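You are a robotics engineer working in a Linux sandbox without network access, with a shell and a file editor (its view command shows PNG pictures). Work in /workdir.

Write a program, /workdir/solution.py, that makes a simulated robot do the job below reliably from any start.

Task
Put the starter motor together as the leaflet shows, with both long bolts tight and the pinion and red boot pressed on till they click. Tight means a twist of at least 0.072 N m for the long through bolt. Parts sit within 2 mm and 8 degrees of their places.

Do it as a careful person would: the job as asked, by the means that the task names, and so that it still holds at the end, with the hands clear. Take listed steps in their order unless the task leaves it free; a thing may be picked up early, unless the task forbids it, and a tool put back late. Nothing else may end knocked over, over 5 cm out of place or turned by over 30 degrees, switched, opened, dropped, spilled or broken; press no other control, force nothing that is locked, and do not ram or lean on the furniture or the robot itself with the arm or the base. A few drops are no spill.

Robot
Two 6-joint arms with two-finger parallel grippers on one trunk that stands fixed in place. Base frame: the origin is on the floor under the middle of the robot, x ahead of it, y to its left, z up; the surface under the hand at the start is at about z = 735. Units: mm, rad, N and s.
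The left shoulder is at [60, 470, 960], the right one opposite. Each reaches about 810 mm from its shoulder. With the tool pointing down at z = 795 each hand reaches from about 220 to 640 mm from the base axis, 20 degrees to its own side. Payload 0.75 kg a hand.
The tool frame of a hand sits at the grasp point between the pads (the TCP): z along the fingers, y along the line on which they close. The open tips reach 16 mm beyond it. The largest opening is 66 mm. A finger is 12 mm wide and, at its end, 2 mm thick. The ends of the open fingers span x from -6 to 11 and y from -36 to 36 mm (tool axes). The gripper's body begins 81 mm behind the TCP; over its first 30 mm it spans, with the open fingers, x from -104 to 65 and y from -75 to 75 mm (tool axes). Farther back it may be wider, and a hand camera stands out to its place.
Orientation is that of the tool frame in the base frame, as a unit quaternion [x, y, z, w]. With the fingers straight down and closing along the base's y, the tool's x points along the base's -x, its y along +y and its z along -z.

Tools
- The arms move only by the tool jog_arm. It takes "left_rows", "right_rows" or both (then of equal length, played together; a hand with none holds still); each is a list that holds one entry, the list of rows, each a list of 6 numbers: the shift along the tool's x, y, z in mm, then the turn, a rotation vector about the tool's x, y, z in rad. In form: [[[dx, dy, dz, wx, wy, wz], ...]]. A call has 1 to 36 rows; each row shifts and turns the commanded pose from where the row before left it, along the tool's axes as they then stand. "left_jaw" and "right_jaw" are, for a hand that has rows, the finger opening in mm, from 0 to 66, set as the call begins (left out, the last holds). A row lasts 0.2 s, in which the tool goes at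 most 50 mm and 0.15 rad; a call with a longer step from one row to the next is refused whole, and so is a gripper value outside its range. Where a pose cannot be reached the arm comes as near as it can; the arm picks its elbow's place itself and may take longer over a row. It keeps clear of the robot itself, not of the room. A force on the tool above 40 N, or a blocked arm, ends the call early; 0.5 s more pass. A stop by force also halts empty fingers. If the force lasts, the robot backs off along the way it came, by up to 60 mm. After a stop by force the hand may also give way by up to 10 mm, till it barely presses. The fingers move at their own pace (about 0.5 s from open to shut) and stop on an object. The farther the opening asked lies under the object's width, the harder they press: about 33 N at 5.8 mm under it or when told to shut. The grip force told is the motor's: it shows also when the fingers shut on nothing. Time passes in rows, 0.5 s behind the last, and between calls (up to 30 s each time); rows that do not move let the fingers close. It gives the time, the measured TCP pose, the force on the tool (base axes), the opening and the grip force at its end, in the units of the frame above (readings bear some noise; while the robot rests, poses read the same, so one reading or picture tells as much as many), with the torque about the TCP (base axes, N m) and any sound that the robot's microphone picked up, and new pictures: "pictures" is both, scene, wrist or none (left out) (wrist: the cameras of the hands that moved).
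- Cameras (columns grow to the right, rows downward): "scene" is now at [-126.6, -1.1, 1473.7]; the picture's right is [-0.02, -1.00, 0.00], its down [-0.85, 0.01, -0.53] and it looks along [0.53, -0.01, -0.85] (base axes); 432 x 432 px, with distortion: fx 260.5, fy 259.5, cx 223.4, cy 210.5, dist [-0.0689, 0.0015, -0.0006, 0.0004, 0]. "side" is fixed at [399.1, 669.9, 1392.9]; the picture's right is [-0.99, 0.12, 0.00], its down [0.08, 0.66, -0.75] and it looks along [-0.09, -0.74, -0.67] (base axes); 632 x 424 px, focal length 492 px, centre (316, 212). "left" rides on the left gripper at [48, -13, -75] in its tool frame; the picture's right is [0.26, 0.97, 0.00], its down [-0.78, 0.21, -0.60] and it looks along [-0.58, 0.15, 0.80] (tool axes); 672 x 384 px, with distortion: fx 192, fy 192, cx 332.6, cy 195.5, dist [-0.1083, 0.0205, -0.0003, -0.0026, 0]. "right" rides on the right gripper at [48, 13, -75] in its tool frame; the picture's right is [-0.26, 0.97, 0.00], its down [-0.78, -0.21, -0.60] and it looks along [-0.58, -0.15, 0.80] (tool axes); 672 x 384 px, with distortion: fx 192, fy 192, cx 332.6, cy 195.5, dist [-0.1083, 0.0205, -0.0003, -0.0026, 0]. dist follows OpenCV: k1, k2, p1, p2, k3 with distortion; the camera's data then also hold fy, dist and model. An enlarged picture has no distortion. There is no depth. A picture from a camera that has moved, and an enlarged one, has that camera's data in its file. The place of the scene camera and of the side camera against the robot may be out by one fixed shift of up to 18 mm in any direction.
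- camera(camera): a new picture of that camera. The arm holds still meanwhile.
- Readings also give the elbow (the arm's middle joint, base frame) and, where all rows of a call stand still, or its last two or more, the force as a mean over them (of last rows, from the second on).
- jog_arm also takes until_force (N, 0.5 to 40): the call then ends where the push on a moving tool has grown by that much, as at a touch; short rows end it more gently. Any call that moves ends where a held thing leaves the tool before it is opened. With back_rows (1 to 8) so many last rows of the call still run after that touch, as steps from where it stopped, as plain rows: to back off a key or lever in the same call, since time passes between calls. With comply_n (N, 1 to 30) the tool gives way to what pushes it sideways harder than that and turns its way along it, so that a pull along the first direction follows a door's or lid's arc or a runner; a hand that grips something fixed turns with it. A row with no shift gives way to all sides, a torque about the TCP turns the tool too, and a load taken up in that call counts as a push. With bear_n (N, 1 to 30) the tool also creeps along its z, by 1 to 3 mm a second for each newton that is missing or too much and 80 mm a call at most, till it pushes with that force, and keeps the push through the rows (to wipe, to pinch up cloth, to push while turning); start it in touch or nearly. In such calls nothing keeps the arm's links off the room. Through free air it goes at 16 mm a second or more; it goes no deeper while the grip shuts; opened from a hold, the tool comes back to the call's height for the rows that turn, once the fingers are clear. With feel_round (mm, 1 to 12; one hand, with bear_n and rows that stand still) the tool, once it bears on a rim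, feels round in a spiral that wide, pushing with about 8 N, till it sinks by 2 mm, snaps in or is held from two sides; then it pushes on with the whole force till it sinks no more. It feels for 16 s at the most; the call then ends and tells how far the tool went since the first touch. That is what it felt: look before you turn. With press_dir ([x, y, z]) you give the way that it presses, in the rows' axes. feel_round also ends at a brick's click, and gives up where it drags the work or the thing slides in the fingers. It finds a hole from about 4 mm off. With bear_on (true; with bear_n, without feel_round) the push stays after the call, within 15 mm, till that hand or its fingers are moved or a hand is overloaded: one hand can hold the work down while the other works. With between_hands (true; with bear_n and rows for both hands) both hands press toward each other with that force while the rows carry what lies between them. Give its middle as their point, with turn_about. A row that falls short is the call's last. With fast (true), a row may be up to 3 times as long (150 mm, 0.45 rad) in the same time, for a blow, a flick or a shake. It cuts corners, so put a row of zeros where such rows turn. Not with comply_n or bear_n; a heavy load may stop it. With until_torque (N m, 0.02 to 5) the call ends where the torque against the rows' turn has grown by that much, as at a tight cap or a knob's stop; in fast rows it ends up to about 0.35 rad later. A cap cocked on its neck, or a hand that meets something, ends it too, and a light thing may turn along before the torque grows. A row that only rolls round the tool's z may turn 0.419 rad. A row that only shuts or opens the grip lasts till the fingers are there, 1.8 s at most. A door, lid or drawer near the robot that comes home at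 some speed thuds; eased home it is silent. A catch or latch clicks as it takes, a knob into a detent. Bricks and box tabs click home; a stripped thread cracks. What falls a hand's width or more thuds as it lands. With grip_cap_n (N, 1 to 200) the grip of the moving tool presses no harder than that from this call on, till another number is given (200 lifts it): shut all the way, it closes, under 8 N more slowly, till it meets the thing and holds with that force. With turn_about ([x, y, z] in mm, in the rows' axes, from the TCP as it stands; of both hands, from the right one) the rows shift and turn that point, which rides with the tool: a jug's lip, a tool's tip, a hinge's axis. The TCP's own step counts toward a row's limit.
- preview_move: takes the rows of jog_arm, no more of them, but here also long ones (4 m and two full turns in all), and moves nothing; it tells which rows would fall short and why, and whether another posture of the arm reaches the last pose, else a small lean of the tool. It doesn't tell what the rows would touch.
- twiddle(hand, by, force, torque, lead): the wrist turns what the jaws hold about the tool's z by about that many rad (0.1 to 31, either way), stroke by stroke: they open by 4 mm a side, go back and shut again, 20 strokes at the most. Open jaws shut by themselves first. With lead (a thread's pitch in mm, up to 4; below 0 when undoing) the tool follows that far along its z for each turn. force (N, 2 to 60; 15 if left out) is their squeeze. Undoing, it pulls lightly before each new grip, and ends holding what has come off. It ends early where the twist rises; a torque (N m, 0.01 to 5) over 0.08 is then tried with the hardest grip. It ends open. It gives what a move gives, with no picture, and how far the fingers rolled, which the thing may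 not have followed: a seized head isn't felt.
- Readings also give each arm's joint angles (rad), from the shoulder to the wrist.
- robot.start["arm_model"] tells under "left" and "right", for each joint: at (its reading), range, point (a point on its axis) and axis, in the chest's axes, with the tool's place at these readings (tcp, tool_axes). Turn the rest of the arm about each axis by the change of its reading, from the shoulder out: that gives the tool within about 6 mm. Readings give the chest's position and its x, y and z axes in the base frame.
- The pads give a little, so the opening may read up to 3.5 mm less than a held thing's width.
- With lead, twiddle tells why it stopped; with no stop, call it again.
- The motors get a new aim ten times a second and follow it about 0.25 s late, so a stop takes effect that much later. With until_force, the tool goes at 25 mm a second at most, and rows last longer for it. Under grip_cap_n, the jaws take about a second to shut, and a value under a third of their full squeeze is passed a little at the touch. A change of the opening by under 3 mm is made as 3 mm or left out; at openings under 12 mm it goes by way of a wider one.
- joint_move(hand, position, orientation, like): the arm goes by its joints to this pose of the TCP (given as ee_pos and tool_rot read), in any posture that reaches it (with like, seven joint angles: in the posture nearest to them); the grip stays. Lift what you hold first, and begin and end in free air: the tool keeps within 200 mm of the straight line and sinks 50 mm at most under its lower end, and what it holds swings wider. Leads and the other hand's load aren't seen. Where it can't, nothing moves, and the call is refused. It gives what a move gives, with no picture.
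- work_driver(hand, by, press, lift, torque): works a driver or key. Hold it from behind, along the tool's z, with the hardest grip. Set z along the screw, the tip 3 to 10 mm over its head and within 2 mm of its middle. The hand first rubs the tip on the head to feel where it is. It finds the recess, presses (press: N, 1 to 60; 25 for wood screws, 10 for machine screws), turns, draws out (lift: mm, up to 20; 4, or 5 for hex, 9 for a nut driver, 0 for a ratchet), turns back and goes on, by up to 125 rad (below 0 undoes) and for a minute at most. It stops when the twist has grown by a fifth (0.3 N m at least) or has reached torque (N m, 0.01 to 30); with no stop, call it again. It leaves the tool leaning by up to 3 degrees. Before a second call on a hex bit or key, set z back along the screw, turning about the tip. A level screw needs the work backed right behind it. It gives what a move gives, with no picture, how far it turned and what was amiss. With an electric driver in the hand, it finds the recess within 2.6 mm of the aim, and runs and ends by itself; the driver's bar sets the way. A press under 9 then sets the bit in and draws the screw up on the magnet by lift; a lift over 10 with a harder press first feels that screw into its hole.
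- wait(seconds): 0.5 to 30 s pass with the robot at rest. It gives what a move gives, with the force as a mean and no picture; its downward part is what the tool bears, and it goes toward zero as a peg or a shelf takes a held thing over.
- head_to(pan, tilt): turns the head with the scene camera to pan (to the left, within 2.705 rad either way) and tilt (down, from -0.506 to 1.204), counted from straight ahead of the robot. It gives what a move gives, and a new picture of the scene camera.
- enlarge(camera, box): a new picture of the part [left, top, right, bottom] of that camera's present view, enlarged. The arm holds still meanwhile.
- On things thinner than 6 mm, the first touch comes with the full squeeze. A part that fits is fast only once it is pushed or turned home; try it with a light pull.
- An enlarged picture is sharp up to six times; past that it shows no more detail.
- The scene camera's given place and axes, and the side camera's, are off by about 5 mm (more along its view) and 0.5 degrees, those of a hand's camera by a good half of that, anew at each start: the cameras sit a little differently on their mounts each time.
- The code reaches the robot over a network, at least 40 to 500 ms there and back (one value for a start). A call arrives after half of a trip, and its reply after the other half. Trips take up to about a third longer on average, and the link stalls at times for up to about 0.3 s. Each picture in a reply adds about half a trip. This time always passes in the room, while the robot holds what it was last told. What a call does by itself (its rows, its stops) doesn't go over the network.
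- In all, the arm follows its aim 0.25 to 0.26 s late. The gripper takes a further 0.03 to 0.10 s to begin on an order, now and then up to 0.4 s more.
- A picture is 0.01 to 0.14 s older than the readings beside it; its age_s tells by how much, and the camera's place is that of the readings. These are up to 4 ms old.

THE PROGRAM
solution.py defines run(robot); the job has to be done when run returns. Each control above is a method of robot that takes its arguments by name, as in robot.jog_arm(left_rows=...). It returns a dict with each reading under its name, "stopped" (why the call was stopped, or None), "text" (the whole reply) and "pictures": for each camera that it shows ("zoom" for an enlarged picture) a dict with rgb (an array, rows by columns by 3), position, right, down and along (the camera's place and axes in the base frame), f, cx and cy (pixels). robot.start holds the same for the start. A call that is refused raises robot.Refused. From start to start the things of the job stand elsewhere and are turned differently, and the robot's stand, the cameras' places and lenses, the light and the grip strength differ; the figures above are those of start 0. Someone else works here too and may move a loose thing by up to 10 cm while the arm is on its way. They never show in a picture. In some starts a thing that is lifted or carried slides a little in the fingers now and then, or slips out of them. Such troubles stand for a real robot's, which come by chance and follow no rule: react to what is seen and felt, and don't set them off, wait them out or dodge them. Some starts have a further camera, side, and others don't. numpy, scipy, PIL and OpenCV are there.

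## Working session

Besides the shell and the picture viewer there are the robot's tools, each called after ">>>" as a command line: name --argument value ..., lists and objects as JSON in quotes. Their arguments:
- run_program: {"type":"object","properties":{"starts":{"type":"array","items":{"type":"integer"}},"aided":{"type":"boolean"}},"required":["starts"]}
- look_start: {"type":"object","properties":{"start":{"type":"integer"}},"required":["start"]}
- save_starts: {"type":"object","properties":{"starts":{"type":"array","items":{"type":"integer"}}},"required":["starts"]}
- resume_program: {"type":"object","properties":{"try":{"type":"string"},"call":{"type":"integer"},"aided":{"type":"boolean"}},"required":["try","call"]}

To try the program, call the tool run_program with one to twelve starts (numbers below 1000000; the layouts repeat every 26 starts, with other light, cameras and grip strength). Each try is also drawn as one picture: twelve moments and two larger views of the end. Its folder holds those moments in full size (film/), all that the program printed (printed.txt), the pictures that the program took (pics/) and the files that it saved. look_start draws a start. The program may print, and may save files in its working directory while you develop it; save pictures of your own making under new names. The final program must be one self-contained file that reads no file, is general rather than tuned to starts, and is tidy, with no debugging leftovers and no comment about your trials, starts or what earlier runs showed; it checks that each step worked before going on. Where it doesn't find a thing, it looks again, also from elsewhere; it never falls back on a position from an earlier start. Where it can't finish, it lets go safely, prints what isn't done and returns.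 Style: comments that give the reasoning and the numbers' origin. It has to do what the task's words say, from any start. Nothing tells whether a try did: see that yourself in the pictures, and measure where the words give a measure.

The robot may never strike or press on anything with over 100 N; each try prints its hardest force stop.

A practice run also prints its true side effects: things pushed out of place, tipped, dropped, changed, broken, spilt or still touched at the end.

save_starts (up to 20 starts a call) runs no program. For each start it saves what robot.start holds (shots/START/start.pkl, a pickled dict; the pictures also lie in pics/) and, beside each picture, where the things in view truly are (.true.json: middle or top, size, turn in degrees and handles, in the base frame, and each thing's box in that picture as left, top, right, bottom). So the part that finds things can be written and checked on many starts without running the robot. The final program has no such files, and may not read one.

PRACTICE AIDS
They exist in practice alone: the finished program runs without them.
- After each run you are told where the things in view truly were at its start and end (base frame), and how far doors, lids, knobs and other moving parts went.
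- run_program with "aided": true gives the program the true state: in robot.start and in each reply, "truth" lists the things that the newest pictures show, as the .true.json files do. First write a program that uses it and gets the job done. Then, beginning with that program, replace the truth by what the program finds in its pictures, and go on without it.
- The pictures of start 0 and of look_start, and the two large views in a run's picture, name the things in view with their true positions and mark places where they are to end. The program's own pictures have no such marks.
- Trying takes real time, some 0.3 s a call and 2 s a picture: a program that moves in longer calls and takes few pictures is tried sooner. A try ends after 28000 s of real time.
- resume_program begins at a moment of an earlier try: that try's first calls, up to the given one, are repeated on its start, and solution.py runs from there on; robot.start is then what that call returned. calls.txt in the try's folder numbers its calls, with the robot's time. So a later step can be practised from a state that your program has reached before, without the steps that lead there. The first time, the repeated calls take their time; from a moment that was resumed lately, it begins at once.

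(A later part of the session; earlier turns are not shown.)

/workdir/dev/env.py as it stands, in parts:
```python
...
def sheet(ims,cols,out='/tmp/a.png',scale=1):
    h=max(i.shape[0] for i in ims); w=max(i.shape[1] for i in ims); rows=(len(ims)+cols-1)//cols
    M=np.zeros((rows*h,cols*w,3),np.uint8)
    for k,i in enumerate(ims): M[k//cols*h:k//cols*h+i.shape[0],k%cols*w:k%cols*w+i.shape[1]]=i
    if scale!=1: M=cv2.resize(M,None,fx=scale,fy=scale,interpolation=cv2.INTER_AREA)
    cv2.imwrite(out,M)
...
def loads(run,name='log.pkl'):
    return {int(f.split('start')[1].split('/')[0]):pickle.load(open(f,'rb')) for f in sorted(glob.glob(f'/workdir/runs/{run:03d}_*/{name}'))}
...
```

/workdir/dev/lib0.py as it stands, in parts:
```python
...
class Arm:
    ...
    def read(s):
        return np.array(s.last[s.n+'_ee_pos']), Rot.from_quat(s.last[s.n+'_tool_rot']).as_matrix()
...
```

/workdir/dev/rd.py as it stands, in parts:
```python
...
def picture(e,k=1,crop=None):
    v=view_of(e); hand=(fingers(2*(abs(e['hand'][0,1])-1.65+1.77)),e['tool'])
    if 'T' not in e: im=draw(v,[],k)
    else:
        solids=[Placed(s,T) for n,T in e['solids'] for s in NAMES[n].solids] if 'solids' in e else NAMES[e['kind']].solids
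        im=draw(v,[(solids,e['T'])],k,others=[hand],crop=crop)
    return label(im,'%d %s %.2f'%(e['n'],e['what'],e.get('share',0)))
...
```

```bash
cd /workdir; python3 dev/rd.py 56 32 60-441 | grep -v " motor \| grasp \|found" | cut -c1-150 | head -90
```

```text
61 129s locate brack 0.60
61 129s plan brack cost=1.41 arm=left lean=18
63 133s pregrasp brack 0.59
71 147s shut brack width=49.50
73 149s hold brack [-0.5 0.1 -0.6|0.0 -0.1 -0.0] 0.58
75 152s hold brack [-0.0 -0.0 -0.0|0.0 -0.0 0.0] 0.57
85 169s locate brack 0.60
85 169s begin  task=99
88 182s locate boot 0.59
88 182s detour boot cost=20.03 arm=right lean=45
90 205s pregrasp boot 0.58
97 217s shut boot width=12.10
99 220s hold boot [-1.5 0.0 -0.1|0.7 -0.1 -1.0] 0.50
102 230s hold boot [-0.0 -0.0 0.1|0.8 0.1 -0.6] 0.53
112 250s locate boot 0.39
112 250s detour boot cost=51.01 arm=right lean=141
114 275s pregrasp boot 0.47
119 284s shut boot width=11.70
122 286s hold boot [0.8 -0.2 0.5|1.5 0.3 -1.2] 0.40
126 299s hold boot [0.0 0.2 -0.2|1.5 -0.3 -1.5] 0.39
136 322s locate boot 0.59
136 322s detour boot cost=17.70 arm=right lean=36
138 342s pregrasp boot 0.55
143 351s shut boot width=12.50
145 353s hold boot [-1.9 -0.1 1.2|0.2 -0.4 0.1] 0.52
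148 363s hold boot [0.0 0.0 0.0|-0.4 0.1 0.1] 0.53
158 382s locate boot 0.40
158 382s detour boot cost=51.65 arm=right lean=141
160 404s pregrasp boot 0.45
164 412s shut boot width=11.30
167 414s hold boot [1.1 -0.0 -0.3|1.7 0.3 -1.5] 0.37
171 426s hold boot [0.2 0.1 -0.4|1.1 -0.1 -1.3] 0.37
181 449s locate boot 0.58
181 449s detour boot cost=17.66 arm=right lean=36
183 469s pregrasp boot 0.57
187 477s shut boot width=12.10
189 479s hold boot [-2.1 -0.1 1.6|-0.1 -0.4 0.2] 0.53
192 489s hold boot [-0.0 0.0 0.1|-0.0 0.1 -0.0] 0.53
200 504s trouble  why=there is no way to take hold of the boot
204 511s locate boot 0.40
204 511s detour boot cost=51.16 arm=right lean=141
206 534s pregrasp boot 0.45
210 541s shut boot width=11.70
213 543s hold boot [0.1 -0.1 0.3|2.2 -0.1 -2.6] 0.39
217 556s hold boot [0.2 0.1 -0.2|2.4 -0.2 -2.8] 0.38
227 579s locate boot 0.59
227 579s detour boot cost=18.48 arm=right lean=36
229 600s pregrasp boot 0.56
234 609s shut boot width=12.10
236 611s hold boot [-1.8 -0.1 1.1|-0.8 -0.3 1.2] 0.53
239 621s hold boot [-0.0 0.0 0.2|-0.7 0.1 0.7] 0.53
249 640s locate boot 0.39
249 640s detour boot cost=51.18 arm=right lean=141
251 664s pregrasp boot 0.46
255 672s shut boot width=11.30
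258 674s hold boot [0.7 0.1 -0.5|1.6 0.7 -0.9] 0.38
262 687s hold boot [0.0 0.1 0.1|1.1 -0.2 -1.1] 0.39
272 711s locate boot 0.60
272 711s detour boot cost=17.83 arm=right lean=36
274 731s pregrasp boot 0.55
282 744s shut boot width=12.10
284 746s hold boot [-2.1 -0.1 1.3|0.0 -0.3 0.1] 0.54
287 756s hold boot [0.0 0.0 0.1|-0.2 0.1 -0.1] 0.54
297 775s locate boot 0.39
297 775s detour boot cost=51.68 arm=right lean=141
299 801s pregrasp boot 0.46
304 810s shut boot width=11.70
307 812s hold boot [1.3 -0.0 -0.2|1.6 0.3 -1.7] 0.39
311 824s hold boot [-0.5 0.1 1.3|1.3 0.1 -1.7] 0.39
319 839s trouble  why=there is no way to take hold of the boot
323 850s locate boot 0.58
323 850s detour boot cost=17.71 arm=right lean=36
325 871s pregrasp boot 0.57
329 879s shut boot width=12.90
331 881s hold boot [-2.2 -0.2 1.9|-0.0 -0.5 0.1] 0.50
334 891s hold boot [0.0 0.1 0.0|-0.6 0.1 0.0] 0.51
344 910s locate boot 0.41
344 910s detour boot cost=51.78 arm=right lean=135
346 930s pregrasp boot 0.39
350 938s shut boot width=12.10
353 940s hold boot [-2.9 -0.3 3.0|0.0 1.3 0.5] 0.31
357 954s hold boot [0.2 -0.0 -0.9|0.5 -0.0 0.5] 0.29
357 954s trouble  why=the boot is not seen in the fingers
360 jog_arm {} ['stopped in row 16 (right hand): the force on the tool passed its limit at 40 N (the readings are from after th']
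360 963s trouble  why=the right arm stopped: stopped in row 16 (right hand): the force on the tool passed its limit at 40 N (the readings are from aft
366 976s hold boot [-9.4 2.1 -8.3|-0.6 8.0 0.2] 0.39
376 1000s locate boot 0.42
378 1007s locate cover 0.06
389 1038s locate cover 0.55
389 1038s detour cover cost=7.61 arm=right lean=18
```

```bash
cd /workdir; python3 dev/rd.py 56 39 55-330 | grep -v " motor \| grasp \|found\|locate\|pregrasp" | cut -c1-130 | head -50; echo; python3 dev/rd.py 56 1 55-100 | cut -c1-130 | head -14; echo;  python3 dev/rd.py 56 8 80-170 | grep -v " motor \| grasp " | cut -c1-150
```

```text
57 106s calibrated brack ok=True [-0.1 -0.1 0.0|0.0 0.0 -0.1]
57 106s begin  task=99
59 110s detour boot cost=40.14 arm=right lean=90
66 149s shut boot width=15.00
68 151s hold boot [2.0 -0.0 0.3|1.6 2.4 0.8] 0.49
71 161s hold boot [0.1 -0.0 0.1|-0.4 -7.3 0.8] 0.47
81 177s detour boot cost=13.17 arm=right lean=51
88 207s shut boot width=12.60
90 209s hold boot [1.3 -0.1 0.6|-0.3 -0.1 -0.3] 0.57
93 220s hold boot [0.5 0.0 -1.0|1.0 1.7 -0.1] 0.49
103 241s detour boot cost=52.66 arm=right lean=135
110 271s shut boot width=12.00
113 273s hold boot [-0.1 -0.0 -0.4|0.5 -1.7 0.7] 0.32
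116 282s hold boot [-0.3 -0.1 0.8|0.0 1.3 0.0] 0.31
126 301s detour boot cost=15.02 arm=right lean=45
132 331s shut boot width=12.60
134 333s hold boot [1.1 -0.2 0.3|0.8 -1.6 -0.7] 0.49
137 344s hold boot [0.4 0.1 -0.5|0.8 1.4 -0.4] 0.52
147 360s detour boot cost=51.27 arm=right lean=141
153 387s shut boot width=12.60
156 389s hold boot [1.6 0.1 0.1|1.1 -0.1 -0.2] 0.40
159 398s hold boot [0.0 0.0 0.3|1.0 -0.1 -0.9] 0.42
167 412s trouble  why=there is no way to take hold of the boot
171 422s detour boot cost=15.00 arm=right lean=45
178 454s shut boot width=12.60
180 456s hold boot [1.9 -0.0 -1.1|1.4 -0.2 -0.8] 0.51
183 468s hold boot [0.0 -0.0 0.0|1.0 0.1 -0.9] 0.53
193 484s detour boot cost=51.51 arm=right lean=135
199 512s shut boot width=12.60
202 514s hold boot [0.7 0.0 -0.7|2.8 0.3 -2.6] 0.33
205 523s hold boot [0.0 -0.0 -0.1|3.0 -0.1 -3.0] 0.34
215 544s detour boot cost=14.95 arm=right lean=45
224 577s shut boot width=12.60
226 579s hold boot [0.1 0.0 0.6|1.1 -0.3 -1.1] 0.51
228 586s hold boot [0.0 -0.0 0.1|1.2 0.1 -1.0] 0.52
238 603s detour boot cost=52.02 arm=right lean=135
244 634s shut boot width=12.60
247 636s hold boot [-0.0 -0.2 1.5|0.5 -0.0 0.8] 0.29
247 636s trouble  why=the boot is not seen in the fingers
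252 642s hold boot [-0.0 -0.1 1.6|0.4 -0.0 0.5] 0.29
259 658s detour boot cost=51.17 arm=right lean=141
265 683s shut boot width=12.90
268 685s hold boot [1.3 0.1 0.9|2.0 0.4 -0.5] 0.39
271 693s hold boot [0.1 0.0 -0.0|1.2 -0.2 -1.2] 0.40
281 715s detour boot cost=15.08 arm=right lean=45
288 747s shut boot width=12.30
290 749s hold boot [2.0 -0.1 -1.2|1.6 -0.2 -0.9] 0.50
293 761s hold boot [0.1 0.0 -0.1|1.1 0.1 -1.0] 0.52
303 778s detour boot cost=51.16 arm=right lean=141
310 803s shut boot width=12.30

57 132s found brack [0.4 0.1 -0.1|0.0 0.1 -0.0] 0.61
57 132s calibrated brack ok=True [0.4 0.1 0.0|0.0 0.0 -0.0]
57 132s begin  task=99
59 137s locate boot 0.56
59 137s detour boot cost=45.51 arm=right lean=90
61 156s pregrasp boot 0.62
66 167s grasp boot [0.3 0.2 0.0]
68 170s shut boot width=14.80
70 173s hold boot [2.6 -0.1 0.3|-0.9 1.0 -0.4] 0.59
73 184s hold boot [-0.1 0.0 0.2|-0.2 10.1 -0.4] 0.57
81 201s trouble  why=a place is out of both hands' sight
83 205s trouble  why=a place is out of both hands' sight
85 209s trouble  why=a place is out of both hands' sight
87 213s trouble  why=a place is out of both hands' sight

82 152s locate brack 0.64
82 152s begin  task=99
84 158s locate boot 0.54
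84 158s detour boot cost=39.35 arm=left lean=57
86 186s pregrasp boot 0.64
98 205s shut boot width=12.40
100 207s hold boot [1.2 0.3 -0.1|0.3 1.2 1.8] 0.54
103 221s hold boot [-0.2 0.0 0.1|1.1 -1.1 1.0] 0.60
114 244s locate boot 0.59
114 244s plan boot cost=2.51 arm=left lean=18
116 249s pregrasp boot 0.58
120 256s shut boot width=12.40
122 258s hold boot [-0.1 -0.1 -0.8|0.7 -1.3 1.0] 0.43
124 266s hold boot [0.1 -0.0 -0.2|0.1 -0.2 0.1] 0.47
128 270s hold boot [0.2 -0.1 -0.5|-0.0 -0.3 -0.1] 0.50
133 277s settled boot [0.3 -0.4 -0.1]
   lower 10.6(2.0,-1.4) 5.8(0.9,-1.3) 5.3(1.5,-2.1)
143 290s inspect boot [-0.1 -0.0 2.3|0.1 -0.8 -0.0] free=[-0.2 -0.0 2.5|0.1 -0.9 -0.1] free_share=0.58 0.59
143 290s plan boot cost=5.64 arm=right lean=17.00
153 316s touch boot [0.5 1.8 1.0|0.3 -0.3 0.1] F=[-0.1 -0.3 3.2]
154 318s press boot push=14 F=[0.3 1.4 9.6] z=790.89
155 320s press boot push=21 F=[-0.2 -0.6 16.3] z=790.80
156 jog_arm {} ['heard: snap']
156 322s press boot push=27 F=[3.0 3.1 21.8] z=790.32
163 342s inspect boot [-0.0 -0.0 0.6|0.0 -1.0 0.1] free=[-0.1 -0.0 0.7|0.1 -1.0 -0.0] free_share=0.55 0.55
163 342s end  
```

```bash
cd /workdir; rm -f /tmp/a.png; cat > /tmp/q.py <<'EOF'
exec(open('/workdir/dev/rd.py').read().split("if __name__")[0])
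D=loads(56); ims=[]
for s,ns in ((32,(102,112,114,126,136,357)),(39,(93,103,113))):
    for e in D[s]['log']:
        if e['tag']=='note' and e['n'] in ns and 'pic' in e:
            ims.append(picture(e)); print(s,e['n'],e['what'],'axis',e['T'][:3,2].round(2),e['T'][:3,3].round())
sheet(ims,3,scale=.72)
for e in D[32]['log']:
    if e['tag']=='call' and 352<=e['n']<=441 and e['name']=='jog_arm':
        r=e['reply']; F=np.array(r['right_contact_force']); G=np.array(r['left_contact_force'])
        if e['n']<=366 or max(np.linalg.norm(F),np.linalg.norm(G))>7: print(e['n'],r['clock'],r['right_ee_pos'],F,r['right_joint angles'],r['left_ee_pos'] if np.linalg.norm(G)>7 else '')
EOF
python3 /tmp/q.py; python3 dev/rd.py 56 32 389-441 | grep -v " motor \| grasp \|found" | cut -c1-130 | head -30
```

```text
32 102 hold axis [ 0. -0.  1.] [ 364. -221.  766.]
32 112 locate axis [ 0.  0. -1.] [ 364. -220.  759.]
32 114 pregrasp axis [-0.  0. -1.] [ 365. -220.  758.]
32 126 hold axis [-0.58  0.81  0.01] [ 430. -268.  772.]
32 136 locate axis [ 0.59 -0.81  0.  ] [ 422. -256.  752.]
32 357 hold axis [-0.59  0.81  0.  ] [ 430. -266.  775.]
39 93 hold axis [ 0.03 -0.    1.  ] [346. -60. 766.]
39 103 locate axis [ 0.01  0.01 -1.  ] [348. -61. 758.]
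39 113 hold axis [ 0.05 -0.   -1.  ] [347. -63. 774.]
354 949.7 [402.4, -246.4, 854.9] [ 4.4  1.6 -2.6] [0.29, 0.59, 0.0, 1.602, 0.634, 1.422, 0.122] 
355 953.9 [415.0, -258.9, 782.9] [-2.   0.7 -0.8] [0.23, 0.716, 0.0, 1.667, 0.728, 1.218, 0.684] 
358 956.4 [415.2, -258.8, 783.1] [ 0.2  0.1 -1.1] [0.23, 0.716, 0.0, 1.667, 0.728, 1.218, 0.684] 
359 958.6 [415.6, -258.6, 801.0] [ 0.7  0.  -0.7] [0.23, 0.674, 0.0, 1.67, 0.719, 1.244, 0.712] 
360 962.7 [422.9, -1.2, 882.8] [2.9 5.9 3.2] [0.602, 1.1, 0.0, 1.285, 2.016, 1.559, 0.281] 
361 964.0 [423.0, -1.7, 882.7] [2.4 4.5 1.9] [0.602, 1.098, 0.0, 1.285, 2.014, 1.557, 0.283] 
363 967.2 [422.5, -2.5, 899.6] [-1.6 -1.6  0.2] [0.602, 1.056, 0.0, 1.311, 2.014, 1.557, 0.298] 
364 975.5 [359.6, -211.1, 780.8] [ 0.2  0.5 -0.4] [0.532, 0.918, 0.0, 1.285, 0.367, 1.681, -2.78] 
369 982.2 [358.3, -208.7, 749.3] [-4.7 -4.1  5.1] [0.518, 1.086, 0.0, 1.14, 0.419, 1.787, -2.796] 
389 1038s locate cover 0.55
389 1038s detour cover cost=7.61 arm=right lean=18
391 1044s pregrasp cover 0.51
396 1052s shut cover width=24.60
398 1056s hold cover [-1.1 -0.1 -0.4|-0.5 0.1 -0.3] 0.50
400 1062s hold cover [0.9 0.0 2.4|-0.2 0.5 -0.6] 0.50
410 1081s locate boot 0.42
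412 1088s locate cover 0.58
412 1088s detour cover cost=4.44 arm=right lean=0
414 1092s pregrasp cover 0.49
419 1100s shut cover width=25.00
421 1103s hold cover [-0.5 -0.0 0.0|-0.4 -0.6 -0.0] 0.48
423 1107s hold cover [-0.1 -0.1 0.1|-0.3 0.2 -0.0] 0.45
433 1125s locate boot 0.42
433 1125s trouble  why=there is no way to take hold of the boot
437 1134s locate boot 0.41
437 1134s trouble  why=there is no way to take hold of the boot
441 1143s locate boot 0.40
441 1143s trouble  why=there is no way to take hold of the boot
```

View /tmp/a.png

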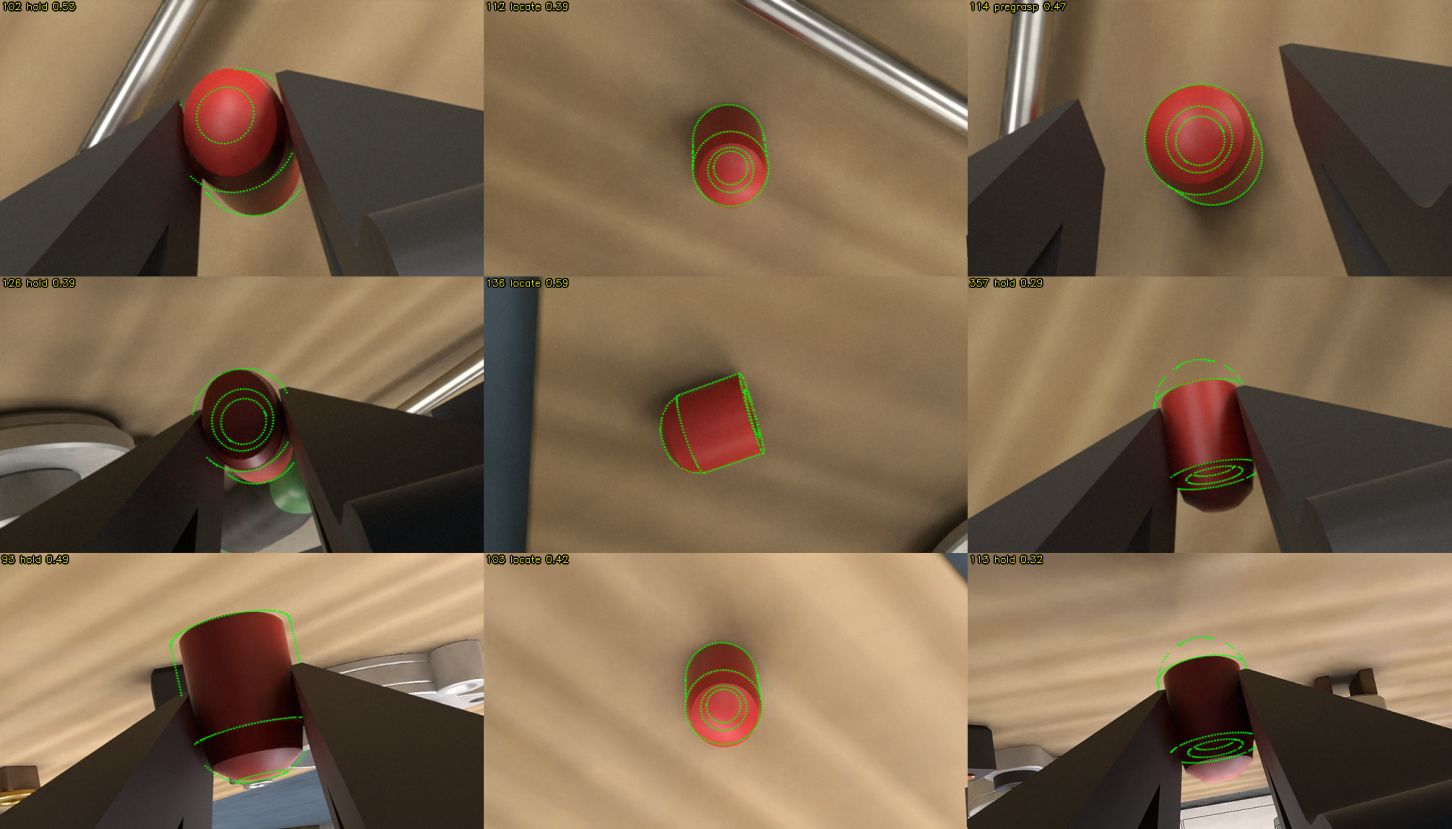

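```bash
cd /workdir; ls; wc -l src/*; cat dev/build.sh
```

```text
bak
dev
pics
runs
shots
solution.py
src
start0
    84 src/a_geom.py
   187 src/b_shapes.py
   210 src/c_view.py
    39 src/d_hand.py
   313 src/e_arm.py
   149 src/f_parts.py
   144 src/g_room.py
    77 src/h_calibrate.py
   181 src/i_find.py
   173 src/j_plan.py
   250 src/k_steps.py
   129 src/l_hands.py
   237 src/m_fit.py
   257 src/n_job.py
    14 src/z_run.py
  2444 total
#!/bin/bash
# build.sh [test file]  : solution.py = src parts (+ dev helpers + test)
cd /workdir
if [ -z "$1" ]; then cat src/[a-z]_*.py > solution.py; else cat src/[a-y]_*.py dev/helpers.py "$1" > solution.py; fi
python3 -m py_compile solution.py && rm -rf __pycache__
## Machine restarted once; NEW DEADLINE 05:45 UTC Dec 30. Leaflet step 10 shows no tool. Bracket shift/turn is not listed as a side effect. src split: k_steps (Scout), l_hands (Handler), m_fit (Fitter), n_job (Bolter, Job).
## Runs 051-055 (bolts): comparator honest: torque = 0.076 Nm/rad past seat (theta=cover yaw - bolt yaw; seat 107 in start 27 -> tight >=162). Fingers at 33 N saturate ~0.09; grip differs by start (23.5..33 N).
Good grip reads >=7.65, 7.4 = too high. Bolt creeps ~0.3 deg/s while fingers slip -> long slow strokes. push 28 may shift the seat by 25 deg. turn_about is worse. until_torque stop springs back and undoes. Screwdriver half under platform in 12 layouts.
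```

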